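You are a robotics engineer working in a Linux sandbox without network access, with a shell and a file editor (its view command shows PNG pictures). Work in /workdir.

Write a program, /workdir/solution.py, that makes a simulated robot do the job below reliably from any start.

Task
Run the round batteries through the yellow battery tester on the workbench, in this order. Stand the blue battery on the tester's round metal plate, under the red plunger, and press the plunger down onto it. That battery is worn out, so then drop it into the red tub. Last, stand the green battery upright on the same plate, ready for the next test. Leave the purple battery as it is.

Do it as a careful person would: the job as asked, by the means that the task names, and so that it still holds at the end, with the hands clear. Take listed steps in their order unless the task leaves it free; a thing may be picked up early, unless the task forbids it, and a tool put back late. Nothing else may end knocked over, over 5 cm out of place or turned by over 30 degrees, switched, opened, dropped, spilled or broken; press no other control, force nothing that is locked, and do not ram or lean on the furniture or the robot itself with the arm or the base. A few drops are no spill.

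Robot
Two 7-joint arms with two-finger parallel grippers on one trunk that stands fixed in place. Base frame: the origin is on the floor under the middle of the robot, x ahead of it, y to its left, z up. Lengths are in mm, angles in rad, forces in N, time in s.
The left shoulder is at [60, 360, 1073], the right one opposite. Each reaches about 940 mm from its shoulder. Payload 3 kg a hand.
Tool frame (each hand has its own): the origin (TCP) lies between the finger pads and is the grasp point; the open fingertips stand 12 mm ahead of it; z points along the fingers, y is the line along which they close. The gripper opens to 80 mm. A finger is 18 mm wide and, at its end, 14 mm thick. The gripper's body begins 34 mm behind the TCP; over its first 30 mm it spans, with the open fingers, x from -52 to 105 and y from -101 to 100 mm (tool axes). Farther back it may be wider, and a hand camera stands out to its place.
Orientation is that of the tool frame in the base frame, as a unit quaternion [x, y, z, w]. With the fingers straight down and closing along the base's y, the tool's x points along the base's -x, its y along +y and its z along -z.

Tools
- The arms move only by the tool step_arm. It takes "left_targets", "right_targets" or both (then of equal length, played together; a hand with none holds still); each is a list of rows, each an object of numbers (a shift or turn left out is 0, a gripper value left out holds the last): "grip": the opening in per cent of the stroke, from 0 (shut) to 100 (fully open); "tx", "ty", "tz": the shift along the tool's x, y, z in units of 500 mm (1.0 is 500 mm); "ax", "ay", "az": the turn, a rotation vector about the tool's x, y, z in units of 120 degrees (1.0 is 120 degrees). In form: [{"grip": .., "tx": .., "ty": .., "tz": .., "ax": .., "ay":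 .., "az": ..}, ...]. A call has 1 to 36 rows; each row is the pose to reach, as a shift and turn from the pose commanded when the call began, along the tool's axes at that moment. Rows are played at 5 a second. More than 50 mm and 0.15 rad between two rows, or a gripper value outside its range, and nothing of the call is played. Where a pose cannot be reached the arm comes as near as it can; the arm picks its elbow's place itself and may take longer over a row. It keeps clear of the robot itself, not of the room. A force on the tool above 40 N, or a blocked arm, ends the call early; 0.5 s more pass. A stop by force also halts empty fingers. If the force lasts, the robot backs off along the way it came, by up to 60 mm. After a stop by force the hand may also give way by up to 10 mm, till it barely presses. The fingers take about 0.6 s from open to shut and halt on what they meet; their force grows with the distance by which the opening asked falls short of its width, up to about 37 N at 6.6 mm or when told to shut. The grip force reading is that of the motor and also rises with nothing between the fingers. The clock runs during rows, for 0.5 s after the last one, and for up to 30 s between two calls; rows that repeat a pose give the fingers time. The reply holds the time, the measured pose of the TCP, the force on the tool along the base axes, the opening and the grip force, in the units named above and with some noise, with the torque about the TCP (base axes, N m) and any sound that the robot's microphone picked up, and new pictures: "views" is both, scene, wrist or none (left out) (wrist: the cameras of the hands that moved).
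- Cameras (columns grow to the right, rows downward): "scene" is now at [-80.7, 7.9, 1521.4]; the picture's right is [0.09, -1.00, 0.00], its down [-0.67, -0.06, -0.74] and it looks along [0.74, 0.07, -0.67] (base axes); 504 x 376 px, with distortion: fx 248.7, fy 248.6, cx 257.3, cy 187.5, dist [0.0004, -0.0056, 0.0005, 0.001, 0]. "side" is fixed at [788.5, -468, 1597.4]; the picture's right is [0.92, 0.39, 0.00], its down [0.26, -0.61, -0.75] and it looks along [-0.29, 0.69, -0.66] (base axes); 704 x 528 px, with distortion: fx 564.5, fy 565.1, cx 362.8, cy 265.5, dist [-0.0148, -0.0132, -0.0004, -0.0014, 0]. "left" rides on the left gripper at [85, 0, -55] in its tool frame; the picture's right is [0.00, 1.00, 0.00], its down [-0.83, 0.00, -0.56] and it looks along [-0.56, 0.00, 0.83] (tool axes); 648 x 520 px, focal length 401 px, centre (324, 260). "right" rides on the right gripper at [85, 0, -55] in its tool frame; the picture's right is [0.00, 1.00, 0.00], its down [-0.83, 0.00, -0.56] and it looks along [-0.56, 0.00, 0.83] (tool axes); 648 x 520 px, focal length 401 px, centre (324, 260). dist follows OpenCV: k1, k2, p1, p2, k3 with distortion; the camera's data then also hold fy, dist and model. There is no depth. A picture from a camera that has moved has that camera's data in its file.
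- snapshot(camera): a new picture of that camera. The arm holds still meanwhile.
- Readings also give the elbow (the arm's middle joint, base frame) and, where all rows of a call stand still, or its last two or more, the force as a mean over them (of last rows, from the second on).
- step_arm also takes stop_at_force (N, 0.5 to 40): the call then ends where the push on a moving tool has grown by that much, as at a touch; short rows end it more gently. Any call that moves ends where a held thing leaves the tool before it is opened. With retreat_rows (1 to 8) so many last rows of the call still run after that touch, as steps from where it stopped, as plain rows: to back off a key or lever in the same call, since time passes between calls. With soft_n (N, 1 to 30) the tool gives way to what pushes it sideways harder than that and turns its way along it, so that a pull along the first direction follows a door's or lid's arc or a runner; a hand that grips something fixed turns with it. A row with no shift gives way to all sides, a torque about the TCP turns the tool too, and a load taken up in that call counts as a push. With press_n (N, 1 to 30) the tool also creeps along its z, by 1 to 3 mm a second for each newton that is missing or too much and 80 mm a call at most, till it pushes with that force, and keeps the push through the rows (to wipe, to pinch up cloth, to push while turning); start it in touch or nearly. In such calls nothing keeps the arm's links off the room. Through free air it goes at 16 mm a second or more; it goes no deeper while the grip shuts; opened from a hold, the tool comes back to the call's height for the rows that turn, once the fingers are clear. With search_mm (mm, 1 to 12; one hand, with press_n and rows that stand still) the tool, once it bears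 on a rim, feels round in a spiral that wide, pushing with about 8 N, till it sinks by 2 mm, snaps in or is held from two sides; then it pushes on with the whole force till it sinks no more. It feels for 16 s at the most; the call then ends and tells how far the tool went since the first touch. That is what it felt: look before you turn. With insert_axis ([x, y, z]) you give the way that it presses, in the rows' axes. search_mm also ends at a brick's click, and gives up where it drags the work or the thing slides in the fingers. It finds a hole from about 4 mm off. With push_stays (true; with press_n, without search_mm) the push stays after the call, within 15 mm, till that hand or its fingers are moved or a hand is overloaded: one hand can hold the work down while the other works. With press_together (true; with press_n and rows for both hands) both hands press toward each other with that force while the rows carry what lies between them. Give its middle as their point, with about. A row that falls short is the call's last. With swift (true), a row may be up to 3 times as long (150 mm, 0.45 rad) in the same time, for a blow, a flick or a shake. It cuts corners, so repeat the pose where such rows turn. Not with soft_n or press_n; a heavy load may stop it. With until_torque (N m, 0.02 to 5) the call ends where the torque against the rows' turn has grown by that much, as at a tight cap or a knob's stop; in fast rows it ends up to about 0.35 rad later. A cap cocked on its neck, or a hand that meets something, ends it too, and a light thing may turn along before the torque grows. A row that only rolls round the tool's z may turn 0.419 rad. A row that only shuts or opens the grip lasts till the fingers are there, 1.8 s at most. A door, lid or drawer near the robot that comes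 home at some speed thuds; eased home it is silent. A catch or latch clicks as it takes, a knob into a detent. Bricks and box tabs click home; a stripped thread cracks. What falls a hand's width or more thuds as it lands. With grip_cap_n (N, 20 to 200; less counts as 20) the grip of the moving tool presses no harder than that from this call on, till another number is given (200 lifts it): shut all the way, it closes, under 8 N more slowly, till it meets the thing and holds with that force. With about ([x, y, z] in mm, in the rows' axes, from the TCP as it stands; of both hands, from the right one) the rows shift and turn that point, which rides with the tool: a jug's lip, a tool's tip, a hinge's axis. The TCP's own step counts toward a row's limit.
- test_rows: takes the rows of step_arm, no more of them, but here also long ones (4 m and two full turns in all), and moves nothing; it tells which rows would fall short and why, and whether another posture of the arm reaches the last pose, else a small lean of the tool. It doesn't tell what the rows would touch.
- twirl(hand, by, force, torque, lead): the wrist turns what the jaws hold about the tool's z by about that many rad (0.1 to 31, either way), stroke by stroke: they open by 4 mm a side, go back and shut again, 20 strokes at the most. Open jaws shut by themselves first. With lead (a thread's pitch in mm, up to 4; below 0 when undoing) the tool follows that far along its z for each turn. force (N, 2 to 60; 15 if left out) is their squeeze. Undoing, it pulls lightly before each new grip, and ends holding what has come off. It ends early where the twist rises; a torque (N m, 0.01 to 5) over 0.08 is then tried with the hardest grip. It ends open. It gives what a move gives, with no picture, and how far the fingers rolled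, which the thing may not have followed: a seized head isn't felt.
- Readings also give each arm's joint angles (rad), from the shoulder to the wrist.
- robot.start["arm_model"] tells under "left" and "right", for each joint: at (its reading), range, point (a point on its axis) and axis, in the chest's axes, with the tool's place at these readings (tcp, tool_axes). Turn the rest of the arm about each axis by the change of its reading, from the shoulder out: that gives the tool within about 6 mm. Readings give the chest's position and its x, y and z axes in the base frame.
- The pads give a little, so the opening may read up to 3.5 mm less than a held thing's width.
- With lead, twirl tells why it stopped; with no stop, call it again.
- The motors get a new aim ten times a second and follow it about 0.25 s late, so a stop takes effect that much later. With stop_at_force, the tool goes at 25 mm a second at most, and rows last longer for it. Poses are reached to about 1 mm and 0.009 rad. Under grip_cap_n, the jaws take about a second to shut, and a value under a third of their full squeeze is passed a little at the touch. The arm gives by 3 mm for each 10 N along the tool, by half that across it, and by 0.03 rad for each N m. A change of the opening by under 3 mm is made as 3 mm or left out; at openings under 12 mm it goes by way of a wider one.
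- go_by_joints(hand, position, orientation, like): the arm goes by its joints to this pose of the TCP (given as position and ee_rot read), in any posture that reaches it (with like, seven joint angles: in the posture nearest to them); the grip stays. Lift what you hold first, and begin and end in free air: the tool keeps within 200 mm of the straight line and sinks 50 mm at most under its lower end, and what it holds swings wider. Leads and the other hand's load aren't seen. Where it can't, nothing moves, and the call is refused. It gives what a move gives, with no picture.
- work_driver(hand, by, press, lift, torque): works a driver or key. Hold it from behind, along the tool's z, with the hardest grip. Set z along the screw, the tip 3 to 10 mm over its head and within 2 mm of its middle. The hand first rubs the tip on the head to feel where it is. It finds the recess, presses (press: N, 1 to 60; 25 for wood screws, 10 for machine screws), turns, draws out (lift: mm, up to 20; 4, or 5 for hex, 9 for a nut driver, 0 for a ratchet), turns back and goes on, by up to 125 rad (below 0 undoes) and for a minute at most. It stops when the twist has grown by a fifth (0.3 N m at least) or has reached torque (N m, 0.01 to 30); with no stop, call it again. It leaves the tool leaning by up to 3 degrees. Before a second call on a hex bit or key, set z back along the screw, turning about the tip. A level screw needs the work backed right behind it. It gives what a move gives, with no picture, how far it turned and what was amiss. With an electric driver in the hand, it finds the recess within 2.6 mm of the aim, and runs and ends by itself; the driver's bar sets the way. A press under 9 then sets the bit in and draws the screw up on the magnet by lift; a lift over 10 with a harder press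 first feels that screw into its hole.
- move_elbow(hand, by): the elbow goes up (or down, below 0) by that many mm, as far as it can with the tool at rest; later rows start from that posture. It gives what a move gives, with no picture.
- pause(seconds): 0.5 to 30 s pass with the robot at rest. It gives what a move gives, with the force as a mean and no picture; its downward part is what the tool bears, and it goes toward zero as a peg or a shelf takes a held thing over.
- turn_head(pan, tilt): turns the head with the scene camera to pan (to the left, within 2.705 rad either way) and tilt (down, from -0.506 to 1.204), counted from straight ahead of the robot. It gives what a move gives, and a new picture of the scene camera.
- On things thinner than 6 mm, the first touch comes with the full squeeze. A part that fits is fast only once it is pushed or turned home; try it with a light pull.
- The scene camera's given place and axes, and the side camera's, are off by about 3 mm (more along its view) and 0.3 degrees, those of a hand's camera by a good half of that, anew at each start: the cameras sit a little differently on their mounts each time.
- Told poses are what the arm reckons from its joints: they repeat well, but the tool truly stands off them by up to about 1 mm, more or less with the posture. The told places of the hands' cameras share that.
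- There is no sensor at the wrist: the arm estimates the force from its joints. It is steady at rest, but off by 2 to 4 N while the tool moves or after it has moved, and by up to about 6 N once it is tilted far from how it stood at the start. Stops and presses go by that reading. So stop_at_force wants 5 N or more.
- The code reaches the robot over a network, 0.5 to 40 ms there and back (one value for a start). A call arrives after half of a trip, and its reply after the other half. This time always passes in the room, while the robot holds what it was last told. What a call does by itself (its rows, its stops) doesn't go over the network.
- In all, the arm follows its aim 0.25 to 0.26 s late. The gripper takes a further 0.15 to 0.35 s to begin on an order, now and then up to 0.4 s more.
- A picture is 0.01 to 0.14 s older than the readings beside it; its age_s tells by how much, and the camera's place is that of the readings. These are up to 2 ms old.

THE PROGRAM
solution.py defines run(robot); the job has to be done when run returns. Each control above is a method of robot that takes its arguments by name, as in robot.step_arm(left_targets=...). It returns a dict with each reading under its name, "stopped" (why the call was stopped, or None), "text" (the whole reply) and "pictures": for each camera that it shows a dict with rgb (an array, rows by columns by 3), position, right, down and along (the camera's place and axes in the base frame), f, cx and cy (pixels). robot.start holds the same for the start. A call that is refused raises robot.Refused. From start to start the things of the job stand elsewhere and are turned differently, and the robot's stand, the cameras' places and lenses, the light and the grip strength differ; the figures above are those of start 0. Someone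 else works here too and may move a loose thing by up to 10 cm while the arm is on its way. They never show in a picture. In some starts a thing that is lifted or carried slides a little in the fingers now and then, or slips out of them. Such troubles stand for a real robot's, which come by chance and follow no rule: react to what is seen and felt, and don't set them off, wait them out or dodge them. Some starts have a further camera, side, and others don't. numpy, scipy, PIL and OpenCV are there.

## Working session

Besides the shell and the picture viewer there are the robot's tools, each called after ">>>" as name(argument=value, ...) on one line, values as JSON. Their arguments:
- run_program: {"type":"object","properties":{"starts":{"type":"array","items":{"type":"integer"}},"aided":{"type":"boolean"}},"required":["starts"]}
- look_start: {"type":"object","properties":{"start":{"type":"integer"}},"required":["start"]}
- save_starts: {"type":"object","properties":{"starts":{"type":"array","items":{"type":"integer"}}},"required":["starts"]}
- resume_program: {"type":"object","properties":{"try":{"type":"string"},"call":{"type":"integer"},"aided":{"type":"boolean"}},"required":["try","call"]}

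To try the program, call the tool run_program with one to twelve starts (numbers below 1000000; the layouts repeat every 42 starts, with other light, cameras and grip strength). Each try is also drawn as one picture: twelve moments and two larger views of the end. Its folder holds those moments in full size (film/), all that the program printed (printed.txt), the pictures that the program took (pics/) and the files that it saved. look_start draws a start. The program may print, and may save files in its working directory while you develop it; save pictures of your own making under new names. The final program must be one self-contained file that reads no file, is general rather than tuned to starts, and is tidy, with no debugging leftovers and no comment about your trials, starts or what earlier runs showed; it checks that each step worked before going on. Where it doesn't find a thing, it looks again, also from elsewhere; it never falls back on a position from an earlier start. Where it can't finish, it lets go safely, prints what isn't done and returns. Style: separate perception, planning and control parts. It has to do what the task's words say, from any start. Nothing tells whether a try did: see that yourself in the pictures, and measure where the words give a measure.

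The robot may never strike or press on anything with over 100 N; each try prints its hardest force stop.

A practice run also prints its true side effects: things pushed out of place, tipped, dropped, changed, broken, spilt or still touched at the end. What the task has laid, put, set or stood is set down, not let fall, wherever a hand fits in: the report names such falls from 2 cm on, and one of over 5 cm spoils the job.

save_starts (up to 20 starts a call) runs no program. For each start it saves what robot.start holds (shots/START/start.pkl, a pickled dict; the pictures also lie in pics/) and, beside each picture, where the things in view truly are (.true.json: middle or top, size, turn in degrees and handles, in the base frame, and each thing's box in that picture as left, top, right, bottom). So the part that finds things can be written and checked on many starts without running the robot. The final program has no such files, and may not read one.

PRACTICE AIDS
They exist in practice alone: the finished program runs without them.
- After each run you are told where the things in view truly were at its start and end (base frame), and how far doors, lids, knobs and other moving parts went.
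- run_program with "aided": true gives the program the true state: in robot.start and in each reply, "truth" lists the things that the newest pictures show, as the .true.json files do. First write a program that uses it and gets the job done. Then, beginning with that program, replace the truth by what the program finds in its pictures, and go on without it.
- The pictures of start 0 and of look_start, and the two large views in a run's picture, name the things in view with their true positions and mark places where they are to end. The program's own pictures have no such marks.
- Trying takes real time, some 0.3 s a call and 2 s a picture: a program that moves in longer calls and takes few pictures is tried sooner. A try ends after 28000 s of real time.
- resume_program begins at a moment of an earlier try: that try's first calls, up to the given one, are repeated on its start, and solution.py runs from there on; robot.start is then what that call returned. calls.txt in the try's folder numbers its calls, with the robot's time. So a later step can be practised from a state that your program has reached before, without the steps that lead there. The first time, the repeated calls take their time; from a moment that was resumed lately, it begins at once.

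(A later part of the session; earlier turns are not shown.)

>>> run_program(starts=[2000,2001,2002,2003,2004,2005,2006,2007,2008,2009,2010,2011])

```text
start 2000: the program ran to its end; ended at 339 s after 261 calls; force stops 0; side effects: none; picture: runs/024_start2000/film.png
truly, at the start (base frame, mm): blue c cell middle [720.0, -120.0, 925.0], turned -90.0 degrees; tester plate top [820.0, 17.0, 922.0], turned -90.0 degrees; tester probe middle [835.0, 17.0, 998.0], slid to -0.0 (shut 0.0, open 26.0); dead cell tub middle [740.0, 220.0, 935.0], turned -90.0 degrees; green c cell middle [720.0, -220.0, 925.0], turned -90.0 degrees; cell tester middle [820.0, 50.0, 953.0], turned -90.0 degrees
truly, at the end (base frame, mm): blue c cell middle [736.0, 212.0, 929.0], turned 152.0 degrees; tester plate top [819.0, 17.0, 922.0], turned -90.0 degrees; tester probe middle [834.0, 17.0, 998.0], slid to -0.0 (shut 0.0, open 26.0); dead cell tub middle [737.0, 213.0, 935.0], turned -92.0 degrees; green c cell middle [820.0, 18.0, 947.0], turned -72.0 degrees; cell tester middle [820.0, 50.0, 953.0], turned -90.0 degrees; purple c cell middle [960.0, -120.0, 925.0], turned -90.0 degrees; lag bolt middle [900.0, -221.0, 908.0], turned -90.0 degrees; lag bolt middle [945.0, -221.0, 908.0], turned -82.0 degrees; middle workbench drawer middle [759.0, -100.0, 706.0], slid to 0.0 (shut 0.0, open 357.0)
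truly, parts that move: tester probe slides from 0 (shut) to 26 (open) mm: -0 at the start, -0 to 21.9 on the way, -0 at the end; middle workbench drawer slides from 0 (shut) to 357 (open) mm: 0 at the start, 0 to 0 on the way, 0 at the end; screwdriver chuck turns from 0 (shut) to 360 (open) degrees: -0 at the start, -0 to -0 on the way, -0 at the end; screwdriver trigger slides from 0 (shut) to 7 (open) mm: -0 at the start, -0 to -0 on the way, -0 at the end; parts scale tare button slides from 0 (shut) to 2 (open) mm: -0 at the start, -0 to -0 on the way, -0 at the end; pulley bearing slides from 0 (shut) to 18 (open) mm: 0 at the start, 0 to 0 on the way, 0 at the end; left workbench drawer slides from 0 (shut) to 357 (open) mm: 0 at the start, 0 to 0 on the way, 0 at the end
Setback: the way to the blue cell has to be planned anew.
Setback: the cell has slipped out of the fingers.
Setback: the cell has slipped out of the fingers.
Done: the blue cell is tested and in the tub, and the green one stands on the plate.

start 2001: the program ran to its end; ended at 93 s after 85 calls; force stops 0; side effects: none; picture: runs/024_start2001/film.png
truly, at the start (base frame, mm): blue c cell middle [720.0, -70.0, 925.0], turned -90.0 degrees; tester plate top [820.0, 67.0, 922.0], turned -90.0 degrees; tester probe middle [835.0, 67.0, 998.0], slid to -0.0 (shut 0.0, open 26.0); dead cell tub middle [740.0, 270.0, 935.0], turned -90.0 degrees; green c cell middle [720.0, -170.0, 925.0], turned -90.0 degrees; sixteen mm wrench middle [880.0, -371.0, 903.0], turned -88.0 degrees; lag bolt middle [900.0, -171.0, 908.0], turned -90.0 degrees
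truly, at the end (base frame, mm): blue c cell middle [744.0, 269.0, 917.0], turned -88.0 degrees; tester plate top [820.0, 67.0, 922.0], turned -90.0 degrees; tester probe middle [835.0, 67.0, 998.0], slid to -0.0 (shut 0.0, open 26.0); dead cell tub middle [748.0, 271.0, 935.0], turned -89.0 degrees; green c cell middle [820.0, 67.0, 947.0], turned -42.0 degrees; cell tester middle [820.0, 100.0, 953.0], turned -90.0 degrees; purple c cell middle [960.0, -70.0, 925.0], turned -90.0 degrees; lag bolt middle [900.0, -171.0, 908.0], turned -90.0 degrees; lag bolt middle [945.0, -171.0, 908.0], turned -82.0 degrees; middle workbench drawer middle [759.0, -50.0, 706.0], slid to 0.0 (shut 0.0, open 357.0)
truly, parts that move: tester probe slides from 0 (shut) to 26 (open) mm: -0 at the start, -0 to 21.9 on the way, -0 at the end; middle workbench drawer slides from 0 (shut) to 357 (open) mm: 0 at the start, 0 to 0 on the way, 0 at the end; screwdriver chuck turns from 0 (shut) to 360 (open) degrees: -0 at the start, -0 to -0 on the way, -0 at the end; screwdriver trigger slides from 0 (shut) to 7 (open) mm: -0 at the start, -0 to -0 on the way, -0 at the end; parts scale tare button slides from 0 (shut) to 2 (open) mm: -0 at the start, -0 to -0 on the way, -0 at the end; pulley bearing slides from 0 (shut) to 18 (open) mm: 0 at the start, 0 to 0 on the way, 0 at the end; left workbench drawer slides from 0 (shut) to 357 (open) mm: 0 at the start, 0 to 0 on the way, 0 at the end
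Done: the blue cell is tested and in the tub, and the green one stands on the plate.

start 2002: the program ran to its end; ended at 91 s after 84 calls; force stops 0; side effects: none; picture: runs/024_start2002/film.png
truly, at the start (base frame, mm): blue c cell middle [620.0, 30.0, 925.0], turned -90.0 degrees; tester plate top [720.0, 167.0, 922.0], turned -90.0 degrees; tester probe middle [735.0, 167.0, 998.0], slid to -0.0 (shut 0.0, open 26.0); dead cell tub middle [640.0, 370.0, 935.0], turned -90.0 degrees; green c cell middle [620.0, -70.0, 925.0], turned -90.0 degrees; cell tester middle [720.0, 200.0, 953.0], turned -90.0 degrees
truly, at the end (base frame, mm): blue c cell middle [636.0, 369.0, 917.0], turned -78.0 degrees; tester plate top [721.0, 166.0, 922.0], turned -90.0 degrees; tester probe middle [736.0, 167.0, 998.0], slid to -0.0 (shut 0.0, open 26.0); dead cell tub middle [642.0, 370.0, 935.0], turned -90.0 degrees; green c cell middle [721.0, 165.0, 947.0], turned -33.0 degrees; cell tester middle [720.0, 199.0, 953.0], turned -90.0 degrees; purple c cell middle [860.0, 30.0, 925.0], turned -90.0 degrees; lag bolt middle [800.0, -70.0, 908.0], turned -90.0 degrees; lag bolt middle [845.0, -70.0, 908.0], turned -82.0 degrees; middle workbench drawer middle [659.0, 50.0, 706.0], slid to 0.0 (shut 0.0, open 357.0); vise jaw middle [505.0, -790.0, 1000.0], slid to 48.0 (shut 0.0, open 70.0); vise screw middle [417.0, -790.0, 960.0], turned to 2160.0 degrees (shut 0.0, open 3150.0)
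truly, parts that move: tester probe slides from 0 (shut) to 26 (open) mm: -0 at the start, -0 to 22 on the way, -0 at the end; middle workbench drawer slides from 0 (shut) to 357 (open) mm: 0 at the start, 0 to 0 on the way, 0 at the end; screwdriver chuck turns from 0 (shut) to 360 (open) degrees: -0 at the start, -0 to -0 on the way, -0 at the end; parts scale tare button slides from 0 (shut) to 2 (open) mm: -0 at the start, -0 to -0 on the way, -0 at the end; pulley bearing slides from 0 (shut) to 18 (open) mm: 0 at the start, 0 to 0 on the way, 0 at the end; left workbench drawer slides from 0 (shut) to 357 (open) mm: 0 at the start, 0 to 0 on the way, 0 at the end; vise jaw slides from 0 (shut) to 70 (open) mm: 48 at the start, 48 to 48 on the way, 48 at the end; vise screw turns from 0 (shut) to 3150 (open) degrees: 2160 at the start, 2160 to 2160 on the way, 2160 at the end
Done: the blue cell is tested and in the tub, and the green one stands on the plate.

start 2003: the program ran to its end; ended at 92 s after 84 calls; force stops 0; side effects: none; picture: runs/024_start2003/film.png
truly, at the start (base frame, mm): blue c cell middle [620.0, -70.0, 925.0], turned -90.0 degrees; tester plate top [720.0, 67.0, 922.0], turned -90.0 degrees; tester probe middle [735.0, 67.0, 998.0], slid to -0.0 (shut 0.0, open 26.0); dead cell tub middle [640.0, 270.0, 935.0], turned -90.0 degrees; green c cell middle [620.0, -170.0, 925.0], turned -90.0 degrees; cell tester middle [720.0, 100.0, 953.0], turned -90.0 degrees
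truly, at the end (base frame, mm): blue c cell middle [643.0, 272.0, 917.0], turned -72.0 degrees; tester plate top [719.0, 68.0, 922.0], turned -91.0 degrees; tester probe middle [734.0, 68.0, 998.0], slid to -0.0 (shut 0.0, open 26.0); dead cell tub middle [649.0, 272.0, 935.0], turned -91.0 degrees; green c cell middle [719.0, 68.0, 947.0], turned -28.0 degrees; cell tester middle [719.0, 101.0, 953.0], turned -91.0 degrees; purple c cell middle [860.0, -70.0, 925.0], turned -90.0 degrees; lag bolt middle [800.0, -170.0, 908.0], turned -90.0 degrees; lag bolt middle [845.0, -170.0, 908.0], turned -82.0 degrees; middle workbench drawer middle [659.0, -50.0, 706.0], slid to 0.0 (shut 0.0, open 357.0)
truly, parts that move: tester probe slides from 0 (shut) to 26 (open) mm: -0 at the start, -0 to 21.9 on the way, -0 at the end; middle workbench drawer slides from 0 (shut) to 357 (open) mm: 0 at the start, 0 to 0 on the way, 0 at the end; screwdriver chuck turns from 0 (shut) to 360 (open) degrees: -0 at the start, -0 to -0 on the way, -0 at the end; screwdriver trigger slides from 0 (shut) to 7 (open) mm: -0 at the start, -0 to -0 on the way, -0 at the end; parts scale tare button slides from 0 (shut) to 2 (open) mm: -0 at the start, -0 to -0 on the way, -0 at the end; pulley bearing slides from 0 (shut) to 18 (open) mm: 0 at the start, 0 to 0 on the way, 0 at the end; left workbench drawer slides from 0 (shut) to 357 (open) mm: 0 at the start, 0 to 0 on the way, 0 at the end
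Done: the blue cell is tested and in the tub, and the green one stands on the plate.

start 2004: the program ran to its end; ended at 92 s after 85 calls; force stops 0; side effects: none; picture: runs/024_start2004/film.png
truly, at the start (base frame, mm): blue c cell middle [670.0, -120.0, 925.0], turned -90.0 degrees; tester plate top [770.0, 17.0, 922.0], turned -90.0 degrees; tester probe middle [785.0, 17.0, 998.0], slid to -0.0 (shut 0.0, open 26.0); dead cell tub middle [690.0, 220.0, 935.0], turned -90.0 degrees; green c cell middle [670.0, -220.0, 925.0], turned -90.0 degrees; lag bolt middle [850.0, -221.0, 908.0], turned -90.0 degrees; screwdriver chuck middle [970.0, -382.0, 1060.0], turned to -0.0 degrees (shut 0.0, open 360.0); cell tester middle [770.0, 50.0, 953.0], turned -90.0 degrees; lag bolt middle [895.0, -221.0, 908.0], turned -82.0 degrees; purple c cell middle [910.0, -120.0, 925.0], turned -90.0 degrees
truly, at the end (base frame, mm): blue c cell middle [702.0, 211.0, 917.0], turned -90.0 degrees; tester plate top [771.0, 16.0, 922.0], turned -90.0 degrees; tester probe middle [786.0, 16.0, 998.0], slid to -0.0 (shut 0.0, open 26.0); dead cell tub middle [701.0, 221.0, 935.0], turned -96.0 degrees; green c cell middle [771.0, 16.0, 947.0], turned -26.0 degrees; cell tester middle [770.0, 49.0, 953.0], turned -90.0 degrees; purple c cell middle [910.0, -120.0, 925.0], turned -90.0 degrees; lag bolt middle [850.0, -221.0, 908.0], turned -90.0 degrees; lag bolt middle [895.0, -221.0, 908.0], turned -82.0 degrees; middle workbench drawer middle [709.0, -100.0, 706.0], slid to 0.0 (shut 0.0, open 357.0)
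truly, parts that move: tester probe slides from 0 (shut) to 26 (open) mm: -0 at the start, -0 to 21.9 on the way, -0 at the end; screwdriver chuck turns from 0 (shut) to 360 (open) degrees: -0 at the start, -0 to -0 on the way, -0 at the end; middle workbench drawer slides from 0 (shut) to 357 (open) mm: 0 at the start, 0 to 0 on the way, 0 at the end; parts scale tare button slides from 0 (shut) to 2 (open) mm: -0 at the start, -0 to -0 on the way, -0 at the end; pulley bearing slides from 0 (shut) to 18 (open) mm: 0 at the start, 0 to 0 on the way, 0 at the end; left workbench drawer slides from 0 (shut) to 357 (open) mm: 0 at the start, 0 to 0 on the way, 0 at the end
Done: the blue cell is tested and in the tub, and the green one stands on the plate.

start 2005: the program ran to its end; ended at 94 s after 87 calls; force stops 0; side effects: none; picture: runs/024_start2005/film.png
truly, at the start (base frame, mm): blue c cell middle [620.0, -20.0, 925.0], turned -90.0 degrees; tester plate top [720.0, 117.0, 922.0], turned -90.0 degrees; tester probe middle [735.0, 117.0, 998.0], slid to -0.0 (shut 0.0, open 26.0); dead cell tub middle [640.0, 320.0, 935.0], turned -90.0 degrees; green c cell middle [620.0, -120.0, 925.0], turned -90.0 degrees; screwdriver chuck middle [920.0, -282.0, 1060.0], turned to -0.0 degrees (shut 0.0, open 360.0); screwdriver direction switch middle [920.0, -374.0, 1099.0], turned to -0.0 degrees (shut 0.0, open 50.0); sixteen mm wrench middle [780.0, -321.0, 903.0], turned -88.0 degrees; lag bolt middle [800.0, -121.0, 908.0], turned -90.0 degrees; screwdriver trigger middle [920.0, -334.0, 1013.0], slid to -0.0 (shut 0.0, open 7.0); lag bolt middle [845.0, -121.0, 908.0], turned -82.0 degrees; cell tester middle [720.0, 150.0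, 953.0], turned -90.0 degrees; cordless screwdriver middle [920.0, -410.0, 994.0], turned 180.0 degrees; purple c cell middle [860.0, -20.0, 925.0], turned -90.0 degrees
truly, at the end (base frame, mm): blue c cell middle [650.0, 322.0, 917.0], turned -78.0 degrees; tester plate top [722.0, 115.0, 922.0], turned -89.0 degrees; tester probe middle [737.0, 116.0, 998.0], slid to -0.0 (shut 0.0, open 26.0); dead cell tub middle [643.0, 320.0, 935.0], turned -90.0 degrees; green c cell middle [722.0, 116.0, 947.0], turned -37.0 degrees; cell tester middle [721.0, 148.0, 953.0], turned -89.0 degrees; purple c cell middle [860.0, -20.0, 925.0], turned -90.0 degrees; lag bolt middle [800.0, -121.0, 908.0], turned -90.0 degrees; lag bolt middle [845.0, -121.0, 908.0], turned -82.0 degrees; middle workbench drawer middle [659.0, 0.0, 706.0], slid to 0.0 (shut 0.0, open 357.0)
truly, parts that move: tester probe slides from 0 (shut) to 26 (open) mm: -0 at the start, -0 to 22 on the way, -0 at the end; screwdriver chuck turns from 0 (shut) to 360 (open) degrees: -0 at the start, -0 to -0 on the way, -0 at the end; screwdriver direction switch turns from 0 (shut) to 50 (open) degrees: -0 at the start, -0 to -0 on the way, -0 at the end; screwdriver trigger slides from 0 (shut) to 7 (open) mm: -0 at the start, -0 to -0 on the way, -0 at the end; middle workbench drawer slides from 0 (shut) to 357 (open) mm: 0 at the start, 0 to 0 on the way, 0 at the end; pulley bearing slides from 0 (shut) to 18 (open) mm: 0 at the start, 0 to 0 on the way, 0 at the end; left workbench drawer slides from 0 (shut) to 357 (open) mm: 0 at the start, 0 to 0 on the way, 0 at the end
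Done: the blue cell is tested and in the tub, and the green one stands on the plate.

start 2006: the program ran to its end; ended at 94 s after 85 calls; force stops 0; side effects: none; picture: runs/024_start2006/film.png
truly, at the start (base frame, mm): blue c cell middle [670.0, -70.0, 925.0], turned -90.0 degrees; tester plate top [770.0, 67.0, 922.0], turned -90.0 degrees; tester probe middle [785.0, 67.0, 998.0], slid to -0.0 (shut 0.0, open 26.0); dead cell tub middle [690.0, 270.0, 935.0], turned -90.0 degrees; green c cell middle [670.0, -170.0, 925.0], turned -90.0 degrees; cell tester middle [770.0, 100.0, 953.0], turned -90.0 degrees; sixteen mm wrench middle [830.0, -371.0, 903.0], turned -88.0 degrees; lag bolt middle [850.0, -171.0, 908.0], turned -90.0 degrees
truly, at the end (base frame, mm): blue c cell middle [700.0, 271.0, 917.0], turned -79.0 degrees; tester plate top [770.0, 67.0, 922.0], turned -90.0 degrees; tester probe middle [785.0, 67.0, 998.0], slid to -0.0 (shut 0.0, open 26.0); dead cell tub middle [693.0, 270.0, 935.0], turned -93.0 degrees; green c cell middle [770.0, 66.0, 947.0], turned -38.0 degrees; cell tester middle [770.0, 100.0, 953.0], turned -90.0 degrees; purple c cell middle [910.0, -70.0, 925.0], turned -90.0 degrees; lag bolt middle [850.0, -171.0, 908.0], turned -90.0 degrees; lag bolt middle [895.0, -171.0, 908.0], turned -82.0 degrees; middle workbench drawer middle [709.0, -50.0, 706.0], slid to 0.0 (shut 0.0, open 357.0)
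truly, parts that move: tester probe slides from 0 (shut) to 26 (open) mm: -0 at the start, -0 to 22 on the way, -0 at the end; middle workbench drawer slides from 0 (shut) to 357 (open) mm: 0 at the start, 0 to 0 on the way, 0 at the end; screwdriver chuck turns from 0 (shut) to 360 (open) degrees: -0 at the start, -0 to -0 on the way, -0 at the end; screwdriver trigger slides from 0 (shut) to 7 (open) mm: -0 at the start, -0 to -0 on the way, -0 at the end; parts scale tare button slides from 0 (shut) to 2 (open) mm: -0 at the start, -0 to -0 on the way, -0 at the end; pulley bearing slides from 0 (shut) to 18 (open) mm: 0 at the start, 0 to 0 on the way, 0 at the end; left workbench drawer slides from 0 (shut) to 357 (open) mm: 0 at the start, 0 to 0 on the way, 0 at the end
Done: the blue cell is tested and in the tub, and the green one stands on the plate.

start 2007: the program ran to its end; ended at 96 s after 85 calls; force stops 0; side effects: none; picture: runs/024_start2007/film.png
truly, at the start (base frame, mm): blue c cell middle [670.0, -20.0, 925.0], turned -90.0 degrees; tester plate top [770.0, 117.0, 922.0], turned -90.0 degrees; tester probe middle [785.0, 117.0, 998.0], slid to -0.0 (shut 0.0, open 26.0); dead cell tub middle [690.0, 320.0, 935.0], turned -90.0 degrees; green c cell middle [670.0, -120.0, 925.0], turned -90.0 degrees; cell tester middle [770.0, 150.0, 953.0], turned -90.0 degrees; screwdriver chuck middle [970.0, -282.0, 1060.0], turned to -0.0 degrees (shut 0.0, open 360.0)
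truly, at the end (base frame, mm): blue c cell middle [689.0, 317.0, 917.0], turned -77.0 degrees; tester plate top [770.0, 116.0, 922.0], turned -90.0 degrees; tester probe middle [785.0, 116.0, 998.0], slid to -0.0 (shut 0.0, open 26.0); dead cell tub middle [695.0, 319.0, 935.0], turned -91.0 degrees; green c cell middle [771.0, 116.0, 947.0], turned -33.0 degrees; cell tester middle [770.0, 149.0, 953.0], turned -90.0 degrees; purple c cell middle [910.0, -20.0, 925.0], turned -90.0 degrees; lag bolt middle [850.0, -121.0, 908.0], turned -90.0 degrees; lag bolt middle [895.0, -121.0, 908.0], turned -82.0 degrees; middle workbench drawer middle [709.0, 0.0, 706.0], slid to 0.0 (shut 0.0, open 357.0)
truly, parts that move: tester probe slides from 0 (shut) to 26 (open) mm: -0 at the start, -0 to 21.9 on the way, -0 at the end; screwdriver chuck turns from 0 (shut) to 360 (open) degrees: -0 at the start, -0 to -0 on the way, -0 at the end; middle workbench drawer slides from 0 (shut) to 357 (open) mm: 0 at the start, 0 to 0 on the way, 0 at the end; screwdriver trigger slides from 0 (shut) to 7 (open) mm: -0 at the start, -0 to -0 on the way, -0 at the end; parts scale tare button slides from 0 (shut) to 2 (open) mm: -0 at the start, -0 to -0 on the way, -0 at the end; pulley bearing slides from 0 (shut) to 18 (open) mm: 0 at the start, 0 to 0 on the way, 0 at the end; left workbench drawer slides from 0 (shut) to 357 (open) mm: 0 at the start, 0 to 0 on the way, 0 at the end; screwdriver direction switch turns from 0 (shut) to 50 (open) degrees: -0 at the start, -0 to -0 on the way, -0 at the end
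Done: the blue cell is tested and in the tub, and the green one stands on the plate.

start 2008: the program ran to its end; ended at 194 s after 191 calls; force stops 0; side effects: none; picture: runs/024_start2008/film.png
truly, at the start (base frame, mm): blue c cell middle [670.0, -170.0, 925.0], turned -90.0 degrees; tester plate top [770.0, -33.0, 922.0], turned -90.0 degrees; tester probe middle [785.0, -33.0, 998.0], slid to -0.0 (shut 0.0, open 26.0); dead cell tub middle [690.0, 170.0, 935.0], turned -90.0 degrees; green c cell middle [670.0, -270.0, 925.0], turned -90.0 degrees; lag bolt middle [850.0, -270.0, 908.0], turned -90.0 degrees
truly, at the end (base frame, mm): blue c cell middle [695.0, 160.0, 917.0], turned -91.0 degrees; tester plate top [769.0, -33.0, 922.0], turned -90.0 degrees; tester probe middle [784.0, -33.0, 998.0], slid to -0.0 (shut 0.0, open 26.0); dead cell tub middle [695.0, 170.0, 935.0], turned -91.0 degrees; green c cell middle [770.0, -32.0, 947.0], turned 7.0 degrees; cell tester middle [769.0, 0.0, 953.0], turned -90.0 degrees; purple c cell middle [910.0, -170.0, 925.0], turned -90.0 degrees; lag bolt middle [850.0, -270.0, 908.0], turned -90.0 degrees; lag bolt middle [895.0, -270.0, 908.0], turned -82.0 degrees; middle workbench drawer middle [709.0, -150.0, 706.0], slid to 0.0 (shut 0.0, open 357.0)
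truly, parts that move: tester probe slides from 0 (shut) to 26 (open) mm: -0 at the start, -0 to 21.9 on the way, -0 at the end; middle workbench drawer slides from 0 (shut) to 357 (open) mm: 0 at the start, 0 to 0 on the way, 0 at the end; screwdriver chuck turns from 0 (shut) to 360 (open) degrees: -0 at the start, -0 to -0 on the way, -0 at the end; screwdriver trigger slides from 0 (shut) to 7 (open) mm: -0 at the start, -0 to -0 on the way, -0 at the end; parts scale tare button slides from 0 (shut) to 2 (open) mm: -0 at the start, -0 to -0 on the way, -0 at the end; pulley bearing slides from 0 (shut) to 18 (open) mm: 0 at the start, 0 to 0 on the way, 0 at the end; left workbench drawer slides from 0 (shut) to 357 (open) mm: 0 at the start, 0 to 0 on the way, 0 at the end; screwdriver direction switch turns from 0 (shut) to 50 (open) degrees: -0 at the start, -0 to -0 on the way, -0 at the end
Setback: the cell has slipped out of the fingers.
Setback: the cell has slipped out of the fingers.
Done: the blue cell is tested and in the tub, and the green one stands on the plate.

start 2009: the program ran to its end; ended at 93 s after 84 calls; force stops 0; side effects: none; picture: runs/024_start2009/film.png
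truly, at the start (base frame, mm): blue c cell middle [770.0, -20.0, 925.0], turned -90.0 degrees; tester plate top [870.0, 117.0, 922.0], turned -90.0 degrees; tester probe middle [885.0, 117.0, 998.0], slid to -0.0 (shut 0.0, open 26.0); dead cell tub middle [790.0, 320.0, 935.0], turned -90.0 degrees; green c cell middle [770.0, -120.0, 925.0], turned -90.0 degrees
truly, at the end (base frame, mm): blue c cell middle [806.0, 322.0, 917.0], turned -80.0 degrees; tester plate top [870.0, 117.0, 922.0], turned -90.0 degrees; tester probe middle [885.0, 117.0, 998.0], slid to -0.0 (shut 0.0, open 26.0); dead cell tub middle [799.0, 322.0, 935.0], turned -90.0 degrees; green c cell middle [870.0, 116.0, 947.0], turned -45.0 degrees; cell tester middle [870.0, 150.0, 953.0], turned -90.0 degrees; purple c cell middle [1010.0, -20.0, 925.0], turned -90.0 degrees; lag bolt middle [950.0, -121.0, 908.0], turned -90.0 degrees; lag bolt middle [995.0, -121.0, 908.0], turned -82.0 degrees; middle workbench drawer middle [809.0, 0.0, 706.0], slid to 0.0 (shut 0.0, open 357.0)
truly, parts that move: tester probe slides from 0 (shut) to 26 (open) mm: -0 at the start, -0 to 21.9 on the way, -0 at the end; middle workbench drawer slides from 0 (shut) to 357 (open) mm: 0 at the start, 0 to 0 on the way, 0 at the end; screwdriver chuck turns from 0 (shut) to 360 (open) degrees: -0 at the start, -0 to -0 on the way, -0 at the end; screwdriver trigger slides from 0 (shut) to 7 (open) mm: -0 at the start, -0 to -0 on the way, -0 at the end; parts scale tare button slides from 0 (shut) to 2 (open) mm: -0 at the start, -0 to -0 on the way, -0 at the end; pulley bearing slides from 0 (shut) to 18 (open) mm: 0 at the start, 0 to 0 on the way, 0 at the end; left workbench drawer slides from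 0 (shut) to 357 (open) mm: 0 at the start, 0 to 0 on the way, 0 at the end
Done: the blue cell is tested and in the tub, and the green one stands on the plate.

start 2010: the program ran to its end; ended at 141 s after 120 calls; force stops 0; side effects: none; picture: runs/024_start2010/film.png
truly, at the start (base frame, mm): blue c cell middle [670.0, -20.0, 925.0], turned -90.0 degrees; tester plate top [770.0, 117.0, 922.0], turned -90.0 degrees; tester probe middle [785.0, 117.0, 998.0], slid to -0.0 (shut 0.0, open 26.0); dead cell tub middle [690.0, 320.0, 935.0], turned -90.0 degrees; green c cell middle [670.0, -120.0, 925.0], turned -90.0 degrees; screwdriver chuck middle [970.0, -282.0, 1060.0], turned to -0.0 degrees (shut 0.0, open 360.0); sixteen mm wrench middle [830.0, -321.0, 903.0], turned -88.0 degrees; screwdriver direction switch middle [970.0, -374.0, 1099.0], turned to -0.0 degrees (shut 0.0, open 50.0); lag bolt middle [850.0, -121.0, 908.0], turned -90.0 degrees; screwdriver trigger middle [970.0, -334.0, 1013.0], slid to -0.0 (shut 0.0, open 7.0); lag bolt middle [895.0, -121.0, 908.0], turned -82.0 degrees
truly, at the end (base frame, mm): blue c cell middle [678.0, 315.0, 929.0], turned 101.0 degrees; tester plate top [770.0, 117.0, 922.0], turned -90.0 degrees; tester probe middle [785.0, 117.0, 998.0], slid to -0.0 (shut 0.0, open 26.0); dead cell tub middle [689.0, 319.0, 935.0], turned -90.0 degrees; green c cell middle [769.0, 115.0, 947.0], turned -82.0 degrees; cell tester middle [770.0, 150.0, 953.0], turned -90.0 degrees; purple c cell middle [910.0, -20.0, 925.0], turned -90.0 degrees; lag bolt middle [850.0, -121.0, 908.0], turned -90.0 degrees; lag bolt middle [895.0, -121.0, 908.0], turned -82.0 degrees; middle workbench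 drawer middle [709.0, 0.0, 706.0], slid to 0.0 (shut 0.0, open 357.0)
truly, parts that move: tester probe slides from 0 (shut) to 26 (open) mm: -0 at the start, -0 to 21.9 on the way, -0 at the end; screwdriver chuck turns from 0 (shut) to 360 (open) degrees: -0 at the start, -0 to -0 on the way, -0 at the end; screwdriver direction switch turns from 0 (shut) to 50 (open) degrees: -0 at the start, -0 to -0 on the way, -0 at the end; screwdriver trigger slides from 0 (shut) to 7 (open) mm: -0 at the start, -0 to -0 on the way, -0 at the end; middle workbench drawer slides from 0 (shut) to 357 (open) mm: 0 at the start, 0 to 0 on the way, 0 at the end; pulley bearing slides from 0 (shut) to 18 (open) mm: 0 at the start, 0 to 0 on the way, 0 at the end; left workbench drawer slides from 0 (shut) to 357 (open) mm: 0 at the start, 0 to 0 on the way, 0 at the end
Setback: the cell has slipped out of the fingers.
Done: the blue cell is tested and in the tub, and the green one stands on the plate.

start 2011: the program ran to its end; ended at 94 s after 84 calls; force stops 0; side effects: none; picture: runs/024_start2011/film.png
truly, at the start (base frame, mm): blue c cell middle [720.0, -20.0, 925.0], turned -90.0 degrees; tester plate top [820.0, 117.0, 922.0], turned -90.0 degrees; tester probe middle [835.0, 117.0, 998.0], slid to -0.0 (shut 0.0, open 26.0); dead cell tub middle [740.0, 320.0, 935.0], turned -90.0 degrees; green c cell middle [720.0, -120.0, 925.0], turned -90.0 degrees; lag bolt middle [900.0, -121.0, 908.0], turned -90.0 degrees; sixteen mm wrench middle [880.0, -321.0, 903.0], turned -88.0 degrees; lag bolt middle [945.0, -121.0, 908.0], turned -82.0 degrees; screwdriver chuck middle [1020.0, -282.0, 1060.0], turned to -0.0 degrees (shut 0.0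, open 360.0); cell tester middle [820.0, 150.0, 953.0], turned -90.0 degrees; purple c cell middle [960.0, -20.0, 925.0], turned -90.0 degrees; screwdriver direction switch middle [1020.0, -374.0, 1099.0], turned to -0.0 degrees (shut 0.0, open 50.0)
truly, at the end (base frame, mm): blue c cell middle [754.0, 322.0, 917.0], turned -73.0 degrees; tester plate top [820.0, 117.0, 922.0], turned -90.0 degrees; tester probe middle [835.0, 117.0, 998.0], slid to -0.0 (shut 0.0, open 26.0); dead cell tub middle [748.0, 321.0, 935.0], turned -87.0 degrees; green c cell middle [820.0, 117.0, 947.0], turned -38.0 degrees; cell tester middle [820.0, 150.0, 953.0], turned -90.0 degrees; purple c cell middle [960.0, -20.0, 925.0], turned -90.0 degrees; lag bolt middle [900.0, -121.0, 908.0], turned -90.0 degrees; lag bolt middle [945.0, -121.0, 908.0], turned -82.0 degrees; middle workbench drawer middle [759.0, 0.0, 706.0], slid to 0.0 (shut 0.0, open 357.0)
truly, parts that move: tester probe slides from 0 (shut) to 26 (open) mm: -0 at the start, -0 to 22 on the way, -0 at the end; screwdriver chuck turns from 0 (shut) to 360 (open) degrees: -0 at the start, -0 to -0 on the way, -0 at the end; screwdriver direction switch turns from 0 (shut) to 50 (open) degrees: -0 at the start, -0 to -0 on the way, -0 at the end; middle workbench drawer slides from 0 (shut) to 357 (open) mm: 0 at the start, 0 to 0 on the way, 0 at the end; screwdriver trigger slides from 0 (shut) to 7 (open) mm: -0 at the start, -0 to -0 on the way, -0 at the end; parts scale tare button slides from 0 (shut) to 2 (open) mm: -0 at the start, -0 to -0 on the way, -0 at the end; pulley bearing slides from 0 (shut) to 18 (open) mm: 0 at the start, 0 to 0 on the way, 0 at the end; left workbench drawer slides from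 0 (shut) to 357 (open) mm: 0 at the start, 0 to 0 on the way, 0 at the end
Done: the blue cell is tested and in the tub, and the green one stands on the plate.
```

```bash
cd /workdir; ls runs | tail -20; wc -l solution.py; python3 -m py_compile solution.py && echo ok
```

```text
022_start1028
022_start1029
022_start1030
022_start1031
022_start1032
022_start1033
022_start1034
023_start1031
024_start2000
024_start2001
024_start2002
024_start2003
024_start2004
024_start2005
024_start2006
024_start2007
024_start2008
024_start2009
024_start2010
024_start2011
1705 solution.py
ok
```

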